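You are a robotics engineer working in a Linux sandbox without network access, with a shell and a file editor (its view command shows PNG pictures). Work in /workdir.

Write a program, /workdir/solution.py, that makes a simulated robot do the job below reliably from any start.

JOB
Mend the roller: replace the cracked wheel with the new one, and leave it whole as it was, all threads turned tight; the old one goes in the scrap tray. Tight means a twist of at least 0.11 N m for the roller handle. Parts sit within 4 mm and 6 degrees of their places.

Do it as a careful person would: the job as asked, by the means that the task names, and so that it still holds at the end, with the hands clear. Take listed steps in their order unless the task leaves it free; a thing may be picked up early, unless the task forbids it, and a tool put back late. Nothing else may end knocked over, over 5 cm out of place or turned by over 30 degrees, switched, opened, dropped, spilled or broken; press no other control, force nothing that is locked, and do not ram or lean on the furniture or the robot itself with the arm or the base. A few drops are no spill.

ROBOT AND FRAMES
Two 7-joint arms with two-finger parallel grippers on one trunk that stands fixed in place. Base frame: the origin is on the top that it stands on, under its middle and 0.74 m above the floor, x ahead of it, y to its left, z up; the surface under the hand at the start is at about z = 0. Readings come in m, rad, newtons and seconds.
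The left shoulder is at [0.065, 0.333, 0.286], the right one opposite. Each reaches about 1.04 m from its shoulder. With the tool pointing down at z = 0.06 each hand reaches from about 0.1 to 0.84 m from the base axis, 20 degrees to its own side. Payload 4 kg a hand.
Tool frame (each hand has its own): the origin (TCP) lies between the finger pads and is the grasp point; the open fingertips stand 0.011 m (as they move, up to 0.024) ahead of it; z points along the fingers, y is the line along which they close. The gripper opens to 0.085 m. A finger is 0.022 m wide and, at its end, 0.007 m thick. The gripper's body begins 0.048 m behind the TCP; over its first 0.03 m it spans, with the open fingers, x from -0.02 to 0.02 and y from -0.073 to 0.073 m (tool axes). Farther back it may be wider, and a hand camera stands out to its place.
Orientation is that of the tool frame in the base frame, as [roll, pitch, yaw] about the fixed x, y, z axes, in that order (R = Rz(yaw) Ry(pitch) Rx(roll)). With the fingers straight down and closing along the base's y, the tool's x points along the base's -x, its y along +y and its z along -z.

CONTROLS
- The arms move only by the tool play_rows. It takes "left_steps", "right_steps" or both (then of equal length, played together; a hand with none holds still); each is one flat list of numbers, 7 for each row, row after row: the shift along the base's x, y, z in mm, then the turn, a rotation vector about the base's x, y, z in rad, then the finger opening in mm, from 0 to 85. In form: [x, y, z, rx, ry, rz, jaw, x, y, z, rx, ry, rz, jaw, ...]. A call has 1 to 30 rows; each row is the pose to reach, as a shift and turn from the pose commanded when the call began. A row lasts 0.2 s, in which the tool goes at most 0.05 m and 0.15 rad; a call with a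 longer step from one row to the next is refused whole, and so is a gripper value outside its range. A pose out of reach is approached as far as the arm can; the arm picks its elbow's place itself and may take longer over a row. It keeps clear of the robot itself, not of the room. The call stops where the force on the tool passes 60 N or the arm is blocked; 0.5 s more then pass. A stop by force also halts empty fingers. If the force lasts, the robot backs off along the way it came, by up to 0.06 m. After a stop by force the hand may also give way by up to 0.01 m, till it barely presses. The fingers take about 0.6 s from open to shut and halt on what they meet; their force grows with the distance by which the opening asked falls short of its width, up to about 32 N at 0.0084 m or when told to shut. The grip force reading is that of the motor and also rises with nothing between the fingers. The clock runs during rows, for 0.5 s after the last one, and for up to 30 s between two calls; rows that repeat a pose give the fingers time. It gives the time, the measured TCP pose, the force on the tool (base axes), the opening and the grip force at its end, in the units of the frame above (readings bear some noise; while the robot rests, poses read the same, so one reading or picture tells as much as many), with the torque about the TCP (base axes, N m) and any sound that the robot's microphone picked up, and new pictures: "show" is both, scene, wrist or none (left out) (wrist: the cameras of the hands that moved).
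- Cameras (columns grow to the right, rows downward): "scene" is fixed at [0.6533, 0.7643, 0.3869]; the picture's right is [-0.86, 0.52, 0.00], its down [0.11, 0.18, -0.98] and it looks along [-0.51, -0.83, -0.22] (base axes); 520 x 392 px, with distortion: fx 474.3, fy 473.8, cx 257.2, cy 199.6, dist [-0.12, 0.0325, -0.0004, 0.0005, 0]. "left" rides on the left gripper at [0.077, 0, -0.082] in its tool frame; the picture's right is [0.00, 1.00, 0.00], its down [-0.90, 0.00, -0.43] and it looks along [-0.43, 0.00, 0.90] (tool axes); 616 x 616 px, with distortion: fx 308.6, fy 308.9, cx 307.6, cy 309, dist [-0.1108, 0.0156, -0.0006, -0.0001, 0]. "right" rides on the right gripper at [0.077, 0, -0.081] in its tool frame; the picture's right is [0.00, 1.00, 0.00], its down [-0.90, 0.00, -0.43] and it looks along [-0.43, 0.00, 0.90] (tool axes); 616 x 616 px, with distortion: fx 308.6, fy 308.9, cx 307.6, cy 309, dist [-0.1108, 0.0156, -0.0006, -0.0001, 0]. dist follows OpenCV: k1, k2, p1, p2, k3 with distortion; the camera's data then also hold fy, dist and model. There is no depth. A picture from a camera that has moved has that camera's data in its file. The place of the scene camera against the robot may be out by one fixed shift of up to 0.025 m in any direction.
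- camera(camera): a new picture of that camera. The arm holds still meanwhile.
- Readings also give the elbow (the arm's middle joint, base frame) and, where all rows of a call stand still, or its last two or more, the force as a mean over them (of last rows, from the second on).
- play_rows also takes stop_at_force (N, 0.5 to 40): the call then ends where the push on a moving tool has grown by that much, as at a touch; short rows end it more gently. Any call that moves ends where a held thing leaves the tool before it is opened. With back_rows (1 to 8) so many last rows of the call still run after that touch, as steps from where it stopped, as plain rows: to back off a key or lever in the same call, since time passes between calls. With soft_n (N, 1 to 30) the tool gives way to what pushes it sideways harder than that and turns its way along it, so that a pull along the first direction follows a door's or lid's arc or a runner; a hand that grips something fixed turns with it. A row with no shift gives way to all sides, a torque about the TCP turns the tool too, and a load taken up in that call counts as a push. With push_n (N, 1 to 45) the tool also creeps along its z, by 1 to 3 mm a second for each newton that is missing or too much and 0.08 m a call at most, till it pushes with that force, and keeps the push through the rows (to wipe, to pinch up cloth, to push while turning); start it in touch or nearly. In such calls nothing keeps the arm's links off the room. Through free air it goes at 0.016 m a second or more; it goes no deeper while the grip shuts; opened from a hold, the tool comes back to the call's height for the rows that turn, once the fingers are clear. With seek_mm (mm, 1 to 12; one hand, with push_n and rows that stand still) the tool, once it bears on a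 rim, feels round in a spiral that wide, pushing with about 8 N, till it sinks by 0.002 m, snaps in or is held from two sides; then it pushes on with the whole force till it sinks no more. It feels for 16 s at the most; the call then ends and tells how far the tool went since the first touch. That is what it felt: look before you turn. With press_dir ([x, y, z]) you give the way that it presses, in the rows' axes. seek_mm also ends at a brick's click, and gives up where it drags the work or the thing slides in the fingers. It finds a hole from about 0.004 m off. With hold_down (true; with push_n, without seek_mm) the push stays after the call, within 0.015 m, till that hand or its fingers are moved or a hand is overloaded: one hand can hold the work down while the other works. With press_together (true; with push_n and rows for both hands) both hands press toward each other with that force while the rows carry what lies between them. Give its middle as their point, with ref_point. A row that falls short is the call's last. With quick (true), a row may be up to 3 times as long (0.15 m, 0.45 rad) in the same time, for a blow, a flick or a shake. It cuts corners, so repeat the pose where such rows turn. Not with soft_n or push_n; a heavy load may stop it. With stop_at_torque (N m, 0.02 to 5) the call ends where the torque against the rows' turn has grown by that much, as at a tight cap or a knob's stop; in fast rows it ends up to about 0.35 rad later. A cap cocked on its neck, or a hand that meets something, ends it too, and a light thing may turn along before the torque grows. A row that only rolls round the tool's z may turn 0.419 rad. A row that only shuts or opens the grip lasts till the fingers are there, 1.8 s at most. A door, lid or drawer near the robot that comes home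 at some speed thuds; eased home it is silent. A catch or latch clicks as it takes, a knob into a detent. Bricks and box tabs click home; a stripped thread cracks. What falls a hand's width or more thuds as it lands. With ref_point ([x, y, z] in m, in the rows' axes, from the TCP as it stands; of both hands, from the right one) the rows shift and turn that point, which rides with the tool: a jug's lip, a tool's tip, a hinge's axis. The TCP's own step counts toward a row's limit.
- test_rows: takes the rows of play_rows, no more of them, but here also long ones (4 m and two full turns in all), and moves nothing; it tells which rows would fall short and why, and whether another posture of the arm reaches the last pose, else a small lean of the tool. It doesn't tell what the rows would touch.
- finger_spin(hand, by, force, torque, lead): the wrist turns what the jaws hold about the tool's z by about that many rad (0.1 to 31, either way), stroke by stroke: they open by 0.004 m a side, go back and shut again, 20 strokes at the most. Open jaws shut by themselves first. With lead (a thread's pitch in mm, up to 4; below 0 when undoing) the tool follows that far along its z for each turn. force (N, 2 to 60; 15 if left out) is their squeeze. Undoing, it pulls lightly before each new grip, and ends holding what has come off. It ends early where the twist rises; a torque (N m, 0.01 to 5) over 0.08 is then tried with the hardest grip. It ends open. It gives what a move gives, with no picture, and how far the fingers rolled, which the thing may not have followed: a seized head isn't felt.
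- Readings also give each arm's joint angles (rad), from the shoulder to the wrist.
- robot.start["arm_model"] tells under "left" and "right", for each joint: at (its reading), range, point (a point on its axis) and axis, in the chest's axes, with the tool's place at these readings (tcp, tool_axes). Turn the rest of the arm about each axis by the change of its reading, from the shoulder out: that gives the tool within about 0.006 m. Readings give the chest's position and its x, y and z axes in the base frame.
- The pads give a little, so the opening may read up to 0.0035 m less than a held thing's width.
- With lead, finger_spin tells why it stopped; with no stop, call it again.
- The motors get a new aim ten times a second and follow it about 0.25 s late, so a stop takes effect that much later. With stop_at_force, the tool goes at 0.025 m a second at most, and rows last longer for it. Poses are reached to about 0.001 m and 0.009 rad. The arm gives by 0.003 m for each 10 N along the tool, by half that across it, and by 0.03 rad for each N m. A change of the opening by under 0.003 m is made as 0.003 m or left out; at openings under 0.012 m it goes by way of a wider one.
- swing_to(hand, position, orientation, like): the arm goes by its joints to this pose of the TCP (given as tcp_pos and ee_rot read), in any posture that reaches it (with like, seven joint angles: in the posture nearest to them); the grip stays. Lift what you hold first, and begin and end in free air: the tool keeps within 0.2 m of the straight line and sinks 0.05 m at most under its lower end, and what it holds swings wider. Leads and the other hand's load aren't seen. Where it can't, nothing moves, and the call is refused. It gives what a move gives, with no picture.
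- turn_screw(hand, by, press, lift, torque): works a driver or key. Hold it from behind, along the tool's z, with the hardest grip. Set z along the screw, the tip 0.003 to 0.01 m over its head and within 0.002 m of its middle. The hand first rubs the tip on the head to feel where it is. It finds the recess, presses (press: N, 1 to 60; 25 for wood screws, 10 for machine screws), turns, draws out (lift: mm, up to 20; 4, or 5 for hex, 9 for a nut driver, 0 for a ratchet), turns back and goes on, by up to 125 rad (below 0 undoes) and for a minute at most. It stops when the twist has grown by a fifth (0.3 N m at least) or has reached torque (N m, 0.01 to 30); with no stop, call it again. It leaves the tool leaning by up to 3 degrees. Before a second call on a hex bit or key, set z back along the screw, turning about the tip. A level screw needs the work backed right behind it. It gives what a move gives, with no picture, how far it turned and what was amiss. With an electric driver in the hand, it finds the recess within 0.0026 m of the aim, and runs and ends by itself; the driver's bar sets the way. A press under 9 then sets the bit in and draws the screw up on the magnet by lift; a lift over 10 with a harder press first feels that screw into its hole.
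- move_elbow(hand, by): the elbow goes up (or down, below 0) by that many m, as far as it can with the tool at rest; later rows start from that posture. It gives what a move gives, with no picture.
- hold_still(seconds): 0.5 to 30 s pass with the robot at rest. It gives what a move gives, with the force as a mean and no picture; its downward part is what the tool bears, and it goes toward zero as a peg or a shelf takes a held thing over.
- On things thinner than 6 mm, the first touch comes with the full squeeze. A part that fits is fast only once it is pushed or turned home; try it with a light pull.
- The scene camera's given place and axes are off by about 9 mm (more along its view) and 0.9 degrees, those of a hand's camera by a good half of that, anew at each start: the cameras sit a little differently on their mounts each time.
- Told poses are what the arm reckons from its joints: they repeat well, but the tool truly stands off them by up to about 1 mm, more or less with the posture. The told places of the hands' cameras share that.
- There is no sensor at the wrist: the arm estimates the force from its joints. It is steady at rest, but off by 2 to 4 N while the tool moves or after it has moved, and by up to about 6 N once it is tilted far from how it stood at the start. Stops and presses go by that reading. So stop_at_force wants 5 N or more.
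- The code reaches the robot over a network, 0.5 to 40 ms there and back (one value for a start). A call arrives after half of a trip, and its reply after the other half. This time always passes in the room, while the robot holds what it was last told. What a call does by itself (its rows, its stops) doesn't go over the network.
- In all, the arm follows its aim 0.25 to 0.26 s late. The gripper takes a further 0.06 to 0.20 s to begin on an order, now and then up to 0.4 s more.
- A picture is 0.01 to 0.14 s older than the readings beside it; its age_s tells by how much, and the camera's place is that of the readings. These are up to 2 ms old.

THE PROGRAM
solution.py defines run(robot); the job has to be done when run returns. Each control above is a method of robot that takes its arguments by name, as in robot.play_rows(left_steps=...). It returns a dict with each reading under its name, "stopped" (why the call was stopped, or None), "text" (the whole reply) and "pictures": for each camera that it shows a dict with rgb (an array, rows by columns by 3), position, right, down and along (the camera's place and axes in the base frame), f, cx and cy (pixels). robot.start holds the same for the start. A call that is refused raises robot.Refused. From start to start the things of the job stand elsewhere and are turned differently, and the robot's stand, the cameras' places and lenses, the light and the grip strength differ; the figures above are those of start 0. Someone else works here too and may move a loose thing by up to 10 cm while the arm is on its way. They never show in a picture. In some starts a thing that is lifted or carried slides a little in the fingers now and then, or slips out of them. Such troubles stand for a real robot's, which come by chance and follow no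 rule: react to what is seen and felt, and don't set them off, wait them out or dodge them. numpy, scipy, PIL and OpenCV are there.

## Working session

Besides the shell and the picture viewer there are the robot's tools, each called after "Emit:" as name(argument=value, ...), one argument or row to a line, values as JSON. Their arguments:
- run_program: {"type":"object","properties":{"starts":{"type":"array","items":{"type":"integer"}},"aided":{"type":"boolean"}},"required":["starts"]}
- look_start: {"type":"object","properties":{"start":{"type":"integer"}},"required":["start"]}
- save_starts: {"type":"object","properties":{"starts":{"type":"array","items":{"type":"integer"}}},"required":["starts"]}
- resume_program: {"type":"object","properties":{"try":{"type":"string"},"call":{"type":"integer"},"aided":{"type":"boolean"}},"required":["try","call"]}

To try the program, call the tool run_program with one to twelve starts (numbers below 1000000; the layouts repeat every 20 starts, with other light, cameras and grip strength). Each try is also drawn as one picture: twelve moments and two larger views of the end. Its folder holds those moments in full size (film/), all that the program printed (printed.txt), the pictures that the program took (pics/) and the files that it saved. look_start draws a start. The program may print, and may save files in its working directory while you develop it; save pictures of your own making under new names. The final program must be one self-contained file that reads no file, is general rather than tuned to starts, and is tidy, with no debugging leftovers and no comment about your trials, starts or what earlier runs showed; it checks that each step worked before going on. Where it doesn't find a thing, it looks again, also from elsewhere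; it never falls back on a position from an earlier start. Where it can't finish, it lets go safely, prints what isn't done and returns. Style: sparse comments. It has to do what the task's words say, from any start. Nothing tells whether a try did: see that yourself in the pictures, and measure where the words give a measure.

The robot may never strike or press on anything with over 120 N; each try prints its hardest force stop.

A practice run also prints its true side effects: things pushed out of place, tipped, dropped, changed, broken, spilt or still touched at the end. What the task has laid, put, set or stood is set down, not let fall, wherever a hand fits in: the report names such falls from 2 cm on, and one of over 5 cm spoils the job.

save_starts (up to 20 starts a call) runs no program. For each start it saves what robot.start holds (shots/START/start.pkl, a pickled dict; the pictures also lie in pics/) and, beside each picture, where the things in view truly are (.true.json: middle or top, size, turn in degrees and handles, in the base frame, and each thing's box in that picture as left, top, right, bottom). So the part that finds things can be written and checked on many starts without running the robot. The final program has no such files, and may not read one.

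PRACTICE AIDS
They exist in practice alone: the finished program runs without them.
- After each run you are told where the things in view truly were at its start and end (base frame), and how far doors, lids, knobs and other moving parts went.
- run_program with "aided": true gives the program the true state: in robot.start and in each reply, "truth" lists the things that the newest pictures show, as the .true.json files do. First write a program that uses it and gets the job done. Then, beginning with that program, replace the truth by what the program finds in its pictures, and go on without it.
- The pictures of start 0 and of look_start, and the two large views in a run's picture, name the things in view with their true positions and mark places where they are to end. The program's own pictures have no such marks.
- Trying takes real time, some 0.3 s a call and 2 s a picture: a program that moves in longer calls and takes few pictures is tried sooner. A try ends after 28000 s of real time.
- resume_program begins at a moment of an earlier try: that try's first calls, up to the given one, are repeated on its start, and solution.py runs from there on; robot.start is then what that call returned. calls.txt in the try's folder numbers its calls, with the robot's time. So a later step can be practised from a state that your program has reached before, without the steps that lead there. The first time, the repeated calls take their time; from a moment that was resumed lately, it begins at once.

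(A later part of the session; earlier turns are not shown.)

Emit:
run_program(
  starts=[60,61,65,66,68,75],
  aided=true,
)

```text
start 60: the program ran to its end; ended at 807 s after 764 calls; force stops 0; side effects: none; picture: runs/015_start60/film.png
truly, at the start (base frame, m): wheel middle [0.2, 0.052, 0.09], turned 180.0 degrees; spacer middle [0.2, 0.052, 0.102], turned 180.0 degrees; wheel middle [0.2, 0.052, 0.114], turned 180.0 degrees; spacer middle [0.2, 0.052, 0.126], turned 180.0 degrees; wheel middle [0.293, -0.047, 0.006], turned 76.0 degrees; spacer middle [0.2, 0.052, 0.149], turned 180.0 degrees; wheel middle [0.2, 0.052, 0.161], turned 180.0 degrees; spacer middle [0.2, 0.052, 0.173], turned 180.0 degrees; wheel middle [0.2, 0.052, 0.185], turned 180.0 degrees; roller handle middle [0.2, 0.052, 0.229], turned 180.0 degrees; cracked wheel middle [0.2, 0.052, 0.138], turned 180.0 degrees; scrap tray top [0.42, 0.032, 0.004], turned 180.0 degrees; dough roller axle middle [0.2, 0.052, 0.107], turned 180.0 degrees; scrap tray middle [0.42, 0.032, 0.013], turned 180.0 degrees
truly, at the end (base frame, m): 
FAIL 2 handle the handle is out of reach at 341..374 [327.3, -15.3, 13.9]
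FAIL 9 wheel no free place for the wheel at 748..796 [175.3, 280.1, 5.3]
w2/65 w2/53 w2/52 s2/65 w2/76 w2/56 s2/61 w2/62
The roller is mended and the cracked wheel lies in the scrap tray.
END sim 807 cpu 68 pics 75

start 61: the program ran to its end; ended at 1173 s after 944 calls; force stops 0; side effects: none; picture: runs/015_start61/film.png
truly, at the start (base frame, m): wheel middle [0.198, -0.05, 0.09], turned -90.0 degrees; wheel middle [0.198, -0.05, 0.114], turned -90.0 degrees; wheel middle [0.181, -0.189, 0.006], turned 82.0 degrees; wheel middle [0.198, -0.05, 0.161], turned -90.0 degrees; spacer middle [0.198, -0.05, 0.173], turned -90.0 degrees; wheel middle [0.198, -0.05, 0.185], turned -90.0 degrees; roller handle middle [0.198, -0.05, 0.229], turned -90.0 degrees; cracked wheel middle [0.198, -0.05, 0.138], turned -90.0 degrees; scrap tray top [0.218, 0.17, 0.004], turned -90.0 degrees; leaflet middle [0.561, -0.383, 0.133], turned -74.0 degrees; dough roller axle middle [0.198, -0.05, 0.107], turned -90.0 degrees
truly, at the end (base frame, m): wheel middle [0.198, -0.05, 0.09], turned -90.0 degrees; wheel middle [0.198, -0.05, 0.114], turned -90.0 degrees; wheel middle [0.171, -0.194, 0.006], turned 83.0 degrees; spacer middle [0.198, -0.05, 0.15], turned -90.0 degrees; wheel middle [0.198, -0.05, 0.162], turned -90.0 degrees; spacer middle [0.375, 0.062, 0.006], turned -88.0 degrees; wheel middle [0.2, 0.202, 0.01], turned -3.0 degrees; roller handle middle [0.36, -0.051, 0.035], turned 44.0 degrees; cracked wheel middle [0.198, -0.05, 0.138], turned -90.0 degrees; scrap tray top [0.218, 0.17, 0.004], turned -90.0 degrees; dough roller axle middle [0.198, -0.05, 0.107], turned -89.0 degrees; scrap tray middle [0.218, 0.17, 0.013], turned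 -90.0 degrees; leaflet middle [0.561, -0.383, 0.133], turned -74.0 degrees
bad grip wheel 828.5
FAIL 8 wheel the wheel is out of reach at 896..936 [200.5, 201.9, 10.0]
hL2/84 h2/68 w2/163 s2/60 s2/54 hL2/87 w2/104 w2/56 hL2/88 hL2/81 h2/63
The roller is mended and the cracked wheel lies in the scrap tray.
END sim 1173 cpu 101 pics 117

start 65: the program ran to its end; ended at 1255 s after 1009 calls; force stops 0; side effects: none; picture: runs/015_start65/film.png
truly, at the start (base frame, m): wheel middle [0.198, 0.25, 0.09], turned -90.0 degrees; spacer middle [0.198, 0.25, 0.102], turned -90.0 degrees; wheel middle [0.198, 0.25, 0.114], turned -90.0 degrees; spacer middle [0.198, 0.25, 0.126], turned -90.0 degrees; wheel middle [0.271, 0.093, 0.006], turned -90.0 degrees; spacer middle [0.198, 0.25, 0.149], turned -90.0 degrees; wheel middle [0.198, 0.25, 0.161], turned -90.0 degrees; spacer middle [0.198, 0.25, 0.173], turned -90.0 degrees; wheel middle [0.198, 0.25, 0.185], turned -90.0 degrees; roller handle middle [0.198, 0.25, 0.229], turned -90.0 degrees; cracked wheel middle [0.198, 0.25, 0.138], turned -90.0 degrees; scrap tray top [0.218, 0.47, 0.004], turned -90.0 degrees; leaflet middle [0.506, -0.003, 0.133], turned -108.0 degrees; scrap tray middle [0.218, 0.47, 0.013], turned -90.0 degrees; dough roller axle middle [0.198, 0.25, 0.107], turned -90.0 degrees
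truly, at the end (base frame, m): wheel middle [0.198, 0.25, 0.09], turned -89.0 degrees; spacer middle [0.198, 0.25, 0.102], turned -89.0 degrees; wheel middle [0.198, 0.25, 0.114], turned -89.0 degrees; spacer middle [0.198, 0.25, 0.126], turned -89.0 degrees; wheel middle [0.271, 0.093, 0.006], turned -91.0 degrees; spacer middle [0.198, 0.25, 0.15], turned -89.0 degrees; wheel middle [0.198, 0.25, 0.162], turned -89.0 degrees; spacer middle [0.36, 0.237, 0.006], turned -91.0 degrees; wheel middle [0.137, 0.11, 0.006], turned -18.0 degrees; roller handle middle [0.013, 0.278, 0.014], turned 70.0 degrees; cracked wheel middle [0.198, 0.25, 0.138], turned -89.0 degrees; scrap tray top [0.218, 0.47, 0.004], turned -90.0 degrees; dough roller axle middle [0.198, 0.25, 0.107], turned -89.0 degrees; leaflet middle [0.506, -0.003, 0.133], turned -108.0 degrees
FAIL 8 handle the handle is out of reach at 1029..1058 [12.0, 278.6, 13.8]
w2/67 hL2/99 hL2/104 s2/74 hL4/159 w2/64 s2/70 sL2/172 s2/61 w2/79 w2/52
The roller is mended and the cracked wheel lies in the scrap tray.
END sim 1255 cpu 85 pics 120

start 66: the program ran to its end; ended at 1284 s after 1029 calls; force stops 0; side effects: docker wheel5 on the floor; picture: runs/015_start66/film.png
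truly, at the start (base frame, m): wheel middle [0.5, -0.052, 0.09], turned 0.0 degrees; spacer middle [0.5, -0.052, 0.102], turned 0.0 degrees; wheel middle [0.5, -0.052, 0.114], turned 0.0 degrees; spacer middle [0.5, -0.052, 0.126], turned 0.0 degrees; wheel middle [0.732, -0.018, 0.006], turned 19.0 degrees; spacer middle [0.5, -0.052, 0.149], turned 0.0 degrees; wheel middle [0.5, -0.052, 0.161], turned 0.0 degrees; spacer middle [0.5, -0.052, 0.173], turned 0.0 degrees; wheel middle [0.5, -0.052, 0.185], turned 0.0 degrees; roller handle middle [0.5, -0.052, 0.229], turned 0.0 degrees; cracked wheel middle [0.5, -0.052, 0.138], turned 0.0 degrees; scrap tray top [0.28, -0.032, 0.004], turned 0.0 degrees; dough roller axle middle [0.5, -0.052, 0.107], turned 0.0 degrees; scrap tray middle [0.28, -0.032, 0.013], turned 0.0 degrees
truly, at the end (base frame, m): wheel middle [0.5, -0.052, 0.09], turned 1.0 degrees; spacer middle [0.5, -0.052, 0.102], turned 1.0 degrees; wheel middle [0.5, -0.052, 0.114], turned 1.0 degrees; spacer middle [0.5, -0.052, 0.126], turned 1.0 degrees; wheel middle [0.732, -0.018, 0.006], turned 19.0 degrees; spacer middle [0.5, -0.052, 0.15], turned 1.0 degrees; wheel middle [0.5, -0.052, 0.162], turned 4.0 degrees; spacer middle [0.615, -0.162, 0.011], turned -90.0 degrees; roller handle middle [0.439, -0.194, 0.035], turned 9.0 degrees; cracked wheel middle [0.5, -0.052, 0.138], turned 1.0 degrees; scrap tray top [0.28, -0.032, 0.004], turned 0.0 degrees; dough roller axle middle [0.5, -0.052, 0.107], turned 1.0 degrees; scrap tray middle [0.28, -0.032, 0.013], turned 0.0 degrees
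FAIL 8 wheel the wheel was not found at 760..1011 None
FAIL 9 spacer the spacer is out of reach at 1011..1204 [616.0, -162.0, 11.4]
FAIL 10 handle the handle is out of reach at 1204..1284 [440.0, -196.4, 35.0]
hL2/112 w2/59 w2/62 w2/62 h2/55 w2/72 s2/57 w2/66
The roller is mended and the cracked wheel lies in the scrap tray.
END sim 1284 cpu 138 pics 127

start 68: the program ran to its end; ended at 731 s after 583 calls; force stops 0; side effects: none; picture: runs/015_start68/film.png
truly, at the start (base frame, m): wheel middle [0.5, -0.052, 0.09], turned 0.0 degrees; wheel middle [0.5, -0.052, 0.114], turned 0.0 degrees; spacer middle [0.5, -0.052, 0.126], turned 0.0 degrees; wheel middle [0.555, 0.059, 0.006], turned 180.0 degrees; wheel middle [0.5, -0.052, 0.161], turned 0.0 degrees; spacer middle [0.5, -0.052, 0.173], turned 0.0 degrees; wheel middle [0.5, -0.052, 0.185], turned 0.0 degrees; roller handle middle [0.5, -0.052, 0.229], turned 0.0 degrees; cracked wheel middle [0.5, -0.052, 0.138], turned 0.0 degrees; scrap tray top [0.28, -0.032, 0.004], turned 0.0 degrees; dough roller axle middle [0.5, -0.052, 0.107], turned 0.0 degrees; scrap tray middle [0.28, -0.032, 0.013], turned 0.0 degrees
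truly, at the end (base frame, m): wheel middle [0.5, -0.052, 0.09], turned 0.0 degrees; wheel middle [0.5, -0.052, 0.114], turned 0.0 degrees; spacer middle [0.5, -0.052, 0.126], turned 0.0 degrees; wheel middle [0.555, 0.059, 0.006], turned 180.0 degrees; wheel middle [0.5, -0.052, 0.162], turned 0.0 degrees; spacer middle [0.615, -0.161, 0.011], turned 90.0 degrees; wheel middle [0.312, -0.052, 0.01], turned -157.0 degrees; roller handle middle [0.423, -0.077, 0.014], turned 46.0 degrees; cracked wheel middle [0.5, -0.052, 0.138], turned 0.0 degrees; scrap tray top [0.278, -0.032, 0.004], turned 0.0 degrees; scrap tray middle [0.278, -0.032, 0.013], turned 0.0 degrees; dough roller axle middle [0.5, -0.052, 0.107], turned 1.0 degrees
FAIL 1 wheel the wheel is out of reach at 291..328 [312.7, -52.0, 9.9]
FAIL 4 spacer the spacer is out of reach at 462..631 [615.6, -161.4, 11.5]
FAIL 6 handle the handle is out of reach at 696..731 [422.8, -75.8, 13.9]
w2/62 s2/72 h2/62 h2/65
The roller is mended and the cracked wheel lies in the scrap tray.
END sim 731 cpu 46 pics 65

start 75: the program ran to its end; ended at 1102 s after 880 calls; force stops 0; side effects: none; picture: runs/015_start75/film.png
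truly, at the start (base frame, m): wheel middle [0.198, 0.3, 0.09], turned -90.0 degrees; spacer middle [0.198, 0.3, 0.102], turned -90.0 degrees; wheel middle [0.198, 0.3, 0.114], turned -90.0 degrees; spacer middle [0.198, 0.3, 0.126], turned -90.0 degrees; wheel middle [0.318, 0.268, 0.006], turned 131.0 degrees; spacer middle [0.198, 0.3, 0.149], turned -90.0 degrees; wheel middle [0.198, 0.3, 0.161], turned -90.0 degrees; spacer middle [0.198, 0.3, 0.173], turned -90.0 degrees; wheel middle [0.198, 0.3, 0.185], turned -90.0 degrees; roller handle middle [0.198, 0.3, 0.229], turned -90.0 degrees; cracked wheel middle [0.198, 0.3, 0.138], turned -90.0 degrees; scrap tray top [0.218, 0.52, 0.004], turned -90.0 degrees; scrap tray middle [0.218, 0.52, 0.013], turned -90.0 degrees; dough roller axle middle [0.198, 0.3, 0.107], turned -90.0 degrees
truly, at the end (base frame, m): wheel middle [0.198, 0.3, 0.09], turned -89.0 degrees; spacer middle [0.198, 0.3, 0.102], turned -89.0 degrees; wheel middle [0.198, 0.3, 0.114], turned -89.0 degrees; spacer middle [0.198, 0.3, 0.126], turned -89.0 degrees; wheel middle [0.318, 0.268, 0.006], turned 131.0 degrees; spacer middle [0.198, 0.3, 0.15], turned -89.0 degrees; wheel middle [0.198, 0.3, 0.162], turned -81.0 degrees; spacer middle [0.169, 0.061, 0.006], turned -15.0 degrees; wheel middle [0.265, 0.143, 0.006], turned 18.0 degrees; roller handle middle [0.04, 0.273, 0.014], turned 71.0 degrees; cracked wheel middle [0.198, 0.3, 0.138], turned -89.0 degrees; scrap tray top [0.218, 0.52, 0.004], turned -90.0 degrees; dough roller axle middle [0.198, 0.3, 0.107], turned -89.0 degrees; leaflet middle [0.541, 0.118, 0.133], turned -107.0 degrees
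FAIL 4 handle the handle is out of reach at 626..661 [39.9, 273.6, 13.8]
s2/55 w2/184 w2/61 w2/65 w2/62 w2/59 w2/75 w2/60 w2/55 w2/67 s2/56
The roller is mended and the cracked wheel lies in the scrap tray.
END sim 1102 cpu 106 pics 106
```

```bash
cd /workdir && ls dev && wc -l dev/a_vision.py dev/b_motion.py dev/c_job.py && cat dev/build.sh && cat dev/b_motion.py
```

```text
a_vision.py
b_motion.py
build.sh
c_job.py
e1.py
e2.py
e3.py
e4.py
e5.py
ed.py
lib0.py
lib1.py
mont.py
ov.py
shape.py
shape2.py
t1.py
t2.py
t3.py
t4.py
t5.py
t_dump.py
t_run.py
t_util.py
vis0.py
z_drop.py
z_log.py
z_stress.py
  352 dev/a_vision.py
  374 dev/b_motion.py
  725 dev/c_job.py
 1451 total
#!/bin/sh
cd /workdir
if [ "$1" = final ]; then cat dev/a_vision.py dev/b_motion.py dev/c_job.py > solution.py; else cat dev/a_vision.py dev/b_motion.py dev/c_job.py dev/z_log.py $1 > solution.py; fi
python3 -m py_compile solution.py && wc -l solution.py


ELBOW_ROOM = (0.33, 0.44)
CLUTTER_TOP = 0.27


class Failed(Exception):
    """A step cannot be finished."""


class Astray(Exception):
    """A part is not where it was taken to be."""


# A hand pose is [x, y, z, roll, tilt, azimuth]: azimuth is the side that the camera is on, tilt raises that side.
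def axes_of(poses):
    poses = np.asarray(poses)
    return Rot.from_euler('xyz', poses[..., 3:] * (1, -1, 1) + (np.pi, 0, 0)).as_matrix()


def pose_of(place, axes):
    roll, pitch, yaw = Rot.from_matrix(axes).as_euler('xyz')
    return np.r_[place, wrap(roll - np.pi), -pitch, yaw]


def raised(pose, z):
    return np.r_[pose[:2], z, pose[3:]]


def moved(pose, shift):
    return np.r_[pose[:3] + shift, pose[3:]]


def rolled(pose, angle):
    return np.r_[pose[:5], pose[5] + angle]


def level(angle):
    return np.array([np.cos(angle), np.sin(angle), 0.0])


def circle(count):
    return np.arange(count) * 2 * np.pi / count


def column(place, radius, top, bottom=-1.0):
    return [place[0], place[1], radius, bottom, top]


def gaps(balls, columns):
    """Distance from each ball (x, y, z, radius) to the nearest upright column."""
    balls, columns = balls[..., None, :], np.asarray(columns)
    beside = np.hypot(balls[..., 0] - columns[:, 0], balls[..., 1] - columns[:, 1]) - columns[:, 2]
    over = np.maximum(balls[..., 2] - columns[:, 4], columns[:, 3] - balls[..., 2])
    outside = np.hypot(np.maximum(beside, 0), np.maximum(over, 0)) + np.minimum(np.maximum(beside, over), 0)
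    return (outside - balls[..., 3]).min(-1)


def depth_in(region):
    return cv2.distanceTransform(np.uint8(region), cv2.DIST_L2, 5) * np.float32(CELL)


def between(start, way, step, turn):
    poses = []
    for end in way:
        count = int(max(1, np.ceil(norm((end - start)[:3]) / step), np.ceil(norm((end - start)[3:]) / turn)))
        poses += [start + (end - start) * k / count for k in range(1, count + 1)]
        start = end
    return np.array(poses)


class Arm:
    UPPER, FORE, HAND = 0.421, 0.314, 0.3095
    LENS, LENS_PITCH = np.array([0.077, 0.0, -0.082]), rad(25.5)

    def __init__(self, robot, side, room):
        self.robot, self.side, self.room = robot, side, room
        model = robot.start['arm_model'][side]
        self.shoulder = np.add(robot.start['chest position'], model['point'][1])
        self.sense = -np.sign(np.dot(model['axis'][6], model['tool_axes'][2]))
        self.swivel = np.sign(model['axis'][0][2])
        self.camera = Camera(robot.start['pictures'][side])
        self.jaw, self.load = 0.085, None
        self.read(robot.start)

    def bearing(self, pose):
        return heading(pose[:3] - self.HAND * axes_of(pose)[:, 2] - self.shoulder)

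    def unwound(self, pose, roll=0.0):
        middle = self.bearing(pose) + roll
        return np.r_[pose[:5], middle + wrap(pose[5] - middle)]

    def read(self, reply):
        self.axes = about(*reply[self.side + '_ee_rot'])
        self.angles = reply[self.side + '_joint angles']
        self.pose = self.unwound(pose_of(reply[self.side + '_tcp_pos'], self.axes), self.sense * self.angles[6])
        self.opening, self.elbow = reply[self.side + '_opening'], np.array(reply[self.side + '_elbow'])
        return reply.get('stopped') or ''

    def view(self, picture):
        view = View(picture, self.camera)
        view.hide_fingers(self.pose[:3], self.axes, self.opening)
        return view

    def look(self):
        self.rows([self.pose])
        return self.view(self.robot.camera(camera=self.side)['pictures'][self.side])

    def joints(self, poses, most_roll=2.85):
        """Wrist and raised elbow for each pose, and how near it comes to the arm's limits (inf: beyond them)."""
        along = axes_of(poses)[:, :, 2]
        wrist = poses[:, :3] - self.HAND * along
        out = wrist - self.shoulder
        span, bearing = norm(out, axis=1), np.arctan2(out[:, 1], out[:, 0])
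        rise = np.arcsin(out[:, 2] / span) + np.arccos(
            np.clip((self.UPPER ** 2 + span ** 2 - self.FORE ** 2) / (2 * self.UPPER * span), -1, 1))
        elbow = self.shoulder + self.UPPER * np.c_[np.cos(rise) * np.cos(bearing), np.cos(rise) * np.sin(bearing), np.sin(rise)]
        bend = np.arccos(np.clip(((wrist - elbow) * along).sum(1) / norm(wrist - elbow, axis=1), -1, 1))
        roll = abs(poses[:, 5] - bearing)
        strain = 20 * np.maximum(abs(span - 0.49) - 0.21, 0) + 3 * np.maximum(bend - 1.8, 0) + 0.3 * (roll / 2) ** 4
        beyond = (span < 0.245) | (span > 0.727) | (bend > 2.02) | (roll > most_roll) | (abs(bearing) > 2.2)
        return wrist, elbow, np.where(beyond, np.inf, strain)

    def balls(self, poses, opening=None):
        """The hand, the forearm and the load as balls (x, y, z, radius); the first five are camera and gripper body."""
        opening = opening or (self.load.shape.width if self.load else max(self.jaw, self.opening))
        gap, tip = opening / 2, finger_length(opening)
        local = [(0.08, 0, -0.095, 0.03), (0.05, 0, -0.12, 0.025), (0, 0, -0.085, 0.04)]
        local += [(0, side * (0.6 * gap + 0.028), -0.05, 0.02) for side in (1, -1)]
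        local += [(0, side * (gap + 0.01), tip - 0.035, 0.015) for side in (1, -1)]
        local += [(x, side * (gap + 0.004), tip - 0.005, 0.005) for side in (1, -1) for x in (0.006, -0.006)]
        local += [(0, 0, -back, 0.047) for back in np.arange(0.13, 0.32, 0.045)]
        if self.load:
            shape = self.load.shape
            rim = lathe([(1000 * shape.radius, 1000 * z) for z in (-shape.half, shape.half)], 8)
            local += [(*point, 0.001) for point in self.load.offset + rim @ self.load.attitude.T]
        local = np.array(local)
        wrist, elbow, _ = self.joints(poses)
        centres = np.concatenate([poses[:, None, :3] + local[:, :3] @ axes_of(poses).transpose(0, 2, 1),
                                  np.linspace(wrist, elbow, 6, axis=1)[:, 1:]], 1)
        return np.dstack([centres, np.tile(np.r_[local[:, 3], [0.05] * 5], (len(poses), 1))])

    def steps(self, poses):
        turns = Rot.from_matrix(axes_of(poses) @ self.axes.T).as_rotvec()
        for before, turn in zip(turns, turns[1:]):
            if norm(turn - before) > np.pi:
                turn *= 1 - 2 * np.pi / norm(turn)
        rows = np.c_[(np.array(poses)[:, :3] - self.pose[:3]) * 1000, turns, np.full(len(poses), self.jaw * 1000)]
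        return {self.side + '_steps': rows.ravel().tolist()}

    def allowed(self, way):
        poses = between(self.pose, way, 0.4, 0.7)
        try:
            return 'every row is in reach' in self.robot.test_rows(**self.steps(poses))['text']
        except self.robot.Refused:
            return False

    def drawn_in(self, pose):
        """The pose, brought toward the shoulder by as much as it lies beyond the arm's stretch."""
        out = self.joints(pose[None])[0][0] - self.shoulder
        excess = norm(out[:2]) - np.sqrt(max(0.72 ** 2 - out[2] ** 2, 0.01))
        return moved(pose, -max(excess, 0) * level(heading(out)))

    def route(self, goal, columns):
        """A clear way to the goal, as low as may be: up, across and down. Unseen places are avoided as far as possible."""
        floor = 0.25 if apart(self.pose, goal) > 0.13 else 0
        heights = max(self.pose[2], goal[2], floor) + np.array([0, 0.03, 0.06, 0.1, 0.16, 0.22])
        ends = self.balls(np.array([self.pose, goal]))
        needed, wanted = min(0.02, gaps(ends, columns).min()) - 0.003, np.minimum(0.03, self.room.leeway(ends).min(0)) - 0.006
        best, least = None, np.inf
        for swerve, lean in ((0, 1), (-0.1, 1), (0.1, 1), (0, 0), (-0.1, 0), (0.1, 0)):
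            middle = (self.pose + goal) / 2
            corners = np.array([self.pose, moved(middle, swerve * level(self.bearing(middle))), goal]) * (1, 1, 1, lean, lean, 1)
            for z in [*heights, max(min(self.pose[2], goal[2]), floor)]:
                way = [self.drawn_in(raised(corner, z)) for corner in corners] + [goal]
                poses = between(self.pose, way, 0.015, 0.12)
                balls = self.balls(poses)
                free = np.isfinite(self.joints(poses, 3.6)[2]) | (norm(poses - self.pose, axis=1) < 0.05)
                lack = np.maximum(wanted - self.room.leeway(balls).min(0), 0).sum()
                if lack < least and free.all() and gaps(balls, columns).min() > needed:
                    best, least = way, lack - 0.005
                if least < 0:
                    return best
        return best

    def travel(self, way):
        """Follows the way, slowly and by touch where it leads into places not seen to be free."""
        poses = between(self.pose, way, 0.034, 0.125)
        leeway = self.room.leeway(self.balls(np.vstack([self.pose, poses])))
        doubtful = (leeway[1:] < np.minimum(leeway[0], 0) - 0.005).any(1)
        for slow, stretch in itertools.groupby(range(len(poses)), doubtful.__getitem__):
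            stretch = poses[list(stretch)]
            if not (all(self.feel(pose, 0.005, 12) for pose in stretch) if slow else self.go(*stretch)):
                return False
        return True

    def ranked(self, options, ignore=None, opening=None, alone=False):
        """Options are (cost, poses, ...). Those that the hand has reach and room for, best first."""
        if not options:
            return []
        ways = np.array([option[1] for option in options])
        count, length = ways.shape[:2]
        middle = np.array([self.bearing(way[0]) for way in ways])
        ways[:, :, 5] += (middle + wrap(ways[:, 0, 5] - middle) - ways[:, 0, 5])[:, None]
        poses = ways.reshape(-1, 6)
        balls = self.balls(poses, opening)
        gap = gaps(balls, self.room.columns(None if alone else self, ignore)).min(1)
        gap = np.minimum(gap, 3 * (balls[:, :5, 2] - balls[:, :5, 3]).min(1))
        cost = self.joints(poses)[2] + np.where(gap < 0.001, np.inf, 40 * np.maximum(0.025 - gap, 0))
        cost = (cost + self.room.risk(balls)).reshape(count, length).max(1) + 0.08 * abs(ways[:, 0, 5] - self.pose[5])
        cost += [option[0] for option in options]
        return [(cost[i], ways[i], *options[i][2:]) for i in np.argsort(cost) if np.isfinite(cost[i])]

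    def reach(self, options, ignore=None, opening=None):
        """Goes to the first pose of the best option that works, and gives that option; None if none does."""
        patience = 24
        for option in self.ranked(options, ignore, opening)[:40]:
            way = self.route(option[1][0], self.room.columns(self))
            if way is None:
                continue
            if not self.allowed(way + list(option[1][1:])):
                patience -= 1
            elif self.travel(way):
                return option
            else:
                patience -= 8
            if patience <= 0:
                break
        return None

    def rows(self, poses, **stops):
        stopped = self.read(self.robot.play_rows(**self.steps(poses), **stops))
        if self.load and 'left the tool' in stopped:
            self.read(self.robot.hold_still(seconds=1.0))
        if self.load and self.opening < 0.012:
            part, self.load = self.load, None
            part.centre = self.pose[:3].copy()
            raise Astray(f'the {part.name} slipped from the fingers')
        return stopped

    def go(self, *way, step=0.035, turn=0.13, **stops):
        """Moves through the poses; tells whether it arrived."""
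        poses = between(self.pose, way, step, turn)
        for i in range(0, len(poses), 22):
            if self.rows(poses[i:i + 22], **stops) or norm((self.pose - poses[i:i + 22][-1])[:3]) > 0.006:
                return False
        return abs(wrap(self.pose[3:] - poses[-1][3:])).max() < 0.06

    def feel(self, goal, step, force=6):
        """Moves to the goal or until it meets something: a stop counts only if it comes again at the same place."""
        for _ in range(6):
            before = self.pose
            if self.go(goal, step=step, stop_at_force=force):
                return True
            if norm((self.pose - before)[:3]) < 0.0012:
                break
        return False

    def settle(self, pose):
        for _ in range(3):
            if norm((self.pose - pose)[:3]) > 0.0004 or norm((self.pose - pose)[3:]) > 0.008:
                self.go(pose, step=0.02)
        return norm((self.pose - pose)[:3]) < 0.002

    def lift(self, z):
        if self.pose[2] < z:
            self.go(raised(self.pose, z), step=0.015)

    def set_jaw(self, opening):
        self.jaw = opening
        for _ in range(3):
            before = self.opening
            self.rows([self.pose] * 2)
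            if abs(self.opening - opening) < 0.003 or (opening == 0 and abs(self.opening - before) < 0.001):
                break

    def straighten(self):
        """Brings an elbow that has wandered sideways back over the line from shoulder to wrist."""
        high = raised(self.pose, max(self.pose[2], 0.34))
        if norm(self.elbow - self.joints(self.pose[None])[1][0]) < 0.1 and abs(self.angles[0]) < 2.0:
            return
        if not (self.allowed([high]) and self.go(high)):
            self.read(self.robot.move_elbow(hand=self.side, by=0.3))
            return
        bearing = self.bearing(self.pose)
        like = [self.swivel * bearing, self.angles[1], 0, self.angles[3], 0, self.angles[5], self.sense * (self.pose[5] - bearing)]
        try:
            self.read(self.robot.swing_to(hand=self.side, position=self.pose[:3].tolist(), like=[float(a) for a in like],
                                          orientation=Rot.from_matrix(self.axes).as_euler('xyz').tolist()))
        except self.robot.Refused:
            pass


class Part:
    def __init__(self, name, shape, seat, cracked=False):
        self.name, self.shape, self.seat, self.cracked = name, shape, seat, cracked
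        self.centre, self.turn, self.on_axle = None, np.eye(3), False
        self.offset, self.attitude = None, None

    @property
    def lying(self):
        return abs(self.turn[2, 2]) < 0.5

    def take(self, fit, on_axle):
        self.centre, self.turn, self.on_axle = fit.centre, fit.turn, on_axle

    def corners(self, margin=1.0):
        return self.centre + margin * self.shape.corners @ self.turn.T


class Room:
    """What is known to stand where, and how much of the table has been seen to be bare."""

    def __init__(self):
        self.arms, self.parts, self.axle, self.tray = [], [], None, None
        self.bare = np.zeros(GRID.shape[:2], bool)
        self.space = self.to_walls = self.to_clutter = np.zeros(GRID.shape[:2], np.float32)

    def learn(self, view):
        """Charts the distances to the end of the bare table, to where a wall might be, and to big hidden patches."""
        bare, seen = view.flat(view.bare(), 0.0)
        _, labels = cv2.connectedComponents(np.uint8(depth_in((bare > 0.9) & seen) > 0.026))
        shared = np.bincount(labels[self.bare | (norm(GRID - self.axle[:2], axis=2) < 0.2)])
        self.bare |= depth_in(~np.isin(labels, np.flatnonzero(shared > 600)) | (labels == 0)) < 0.023
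        self.space = depth_in(self.bare)
        self.to_clutter = depth_in(depth_in(~self.bare) < 0.074) - 0.074
        free = np.uint8((abs(GRID - (0.22, 0)) < ELBOW_ROOM).all(2) | (self.space > 0.05))
        cv2.fillConvexPoly(free, cv2.convexHull(cv2.findNonZero(free)), 1)
        self.to_walls = depth_in(free > 0) - depth_in(free == 0)

    @staticmethod
    def value(chart, places):
        cells = (np.asarray(places)[..., :2] - GRID[0, 0]) / CELL
        return map_coordinates(chart, [np.atleast_1d(cells[..., k]) for k in (0, 1)], order=0, mode='nearest')

    def leeway(self, balls):
        """For each pose, the gaps to where a wall might be and to whatever big thing hides the table."""
        wall = self.value(self.to_walls, balls) + 0.03
        clutter = np.maximum(self.value(self.to_clutter, balls), balls[..., 2] - CLUTTER_TOP)
        return (np.dstack([wall, clutter]) - balls[..., 3:]).min(1)

    def risk(self, balls):
        hand = balls[:, :5]
        low = np.maximum(hand[..., 3] - self.value(self.space, hand), 0) * (hand[..., 2] - hand[..., 3] < CLUTTER_TOP)
        return 8 * low.sum(1) + 35 * np.maximum(0.03 - self.leeway(balls), 0).sum(1)

    def trunk(self):
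        columns = [column((0, 0), 0.05, 0.045)] + [column(arm.shoulder, 0.055, 0.35) for arm in self.arms]
        columns += [column((x, 0), 0.032, 0.1) for x in (0.045, 0.0, -0.045, -0.09)]
        return columns + [column((-0.26 * (z - 0.1), 0), 0.03, z + 0.03, z - 0.03) for z in np.arange(0.13, 0.7, 0.06)]

    def columns(self, mover=None, ignore=None):
        columns = self.trunk() + [column(self.axle, 0.058, 0.046)]
        if ignore is None or not ignore.on_axle:
            columns += [column(self.axle, 0.029, 0.192), column(self.axle, 0.006, STUD_TOP)]
        for part in self.parts:
            if part.centre is not None and part is not ignore and not any(arm.load is part for arm in self.arms) \
                    and not (part.on_axle and ignore and ignore.on_axle):
                radius = max(part.shape.radius, part.shape.half) if part.lying else part.shape.radius
                columns.append(column(part.centre, radius, part.corners()[:, 2].max()))
        if self.tray:
            edge = np.array([(s, t)[::k] for s in (-1, 1) for t in np.linspace(-1, 1, 9) for k in (1, -1)]) * (TRAY_SIZE / 2 - 0.003)
            columns += [column(place, 0.005, TRAY_RIM) for place in self.tray[0] + edge @ about(z=self.tray[1])[:2, :2].T]
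        for arm in self.arms:
            if mover and arm is not mover:
                columns += [column(ball, ball[3] + 0.01, ball[2] + ball[3], ball[2] - ball[3]) for ball in arm.balls(arm.pose[None])[0]]
        return columns

    def could_hold(self, place):
        hidden = self.value(self.to_clutter, place)[0] < -0.07 and not self.in_tray(place, 0)
        return not hidden and apart(place, self.axle) > 0.045 and gaps(np.r_[place, 0.01, 0], self.trunk()) > 0

    def in_tray(self, place, margin):
        return bool(self.tray) and (abs((place[:2] - self.tray[0]) @ about(z=self.tray[1])[:2, :2]) < TRAY_SIZE / 2 - margin).all()
```

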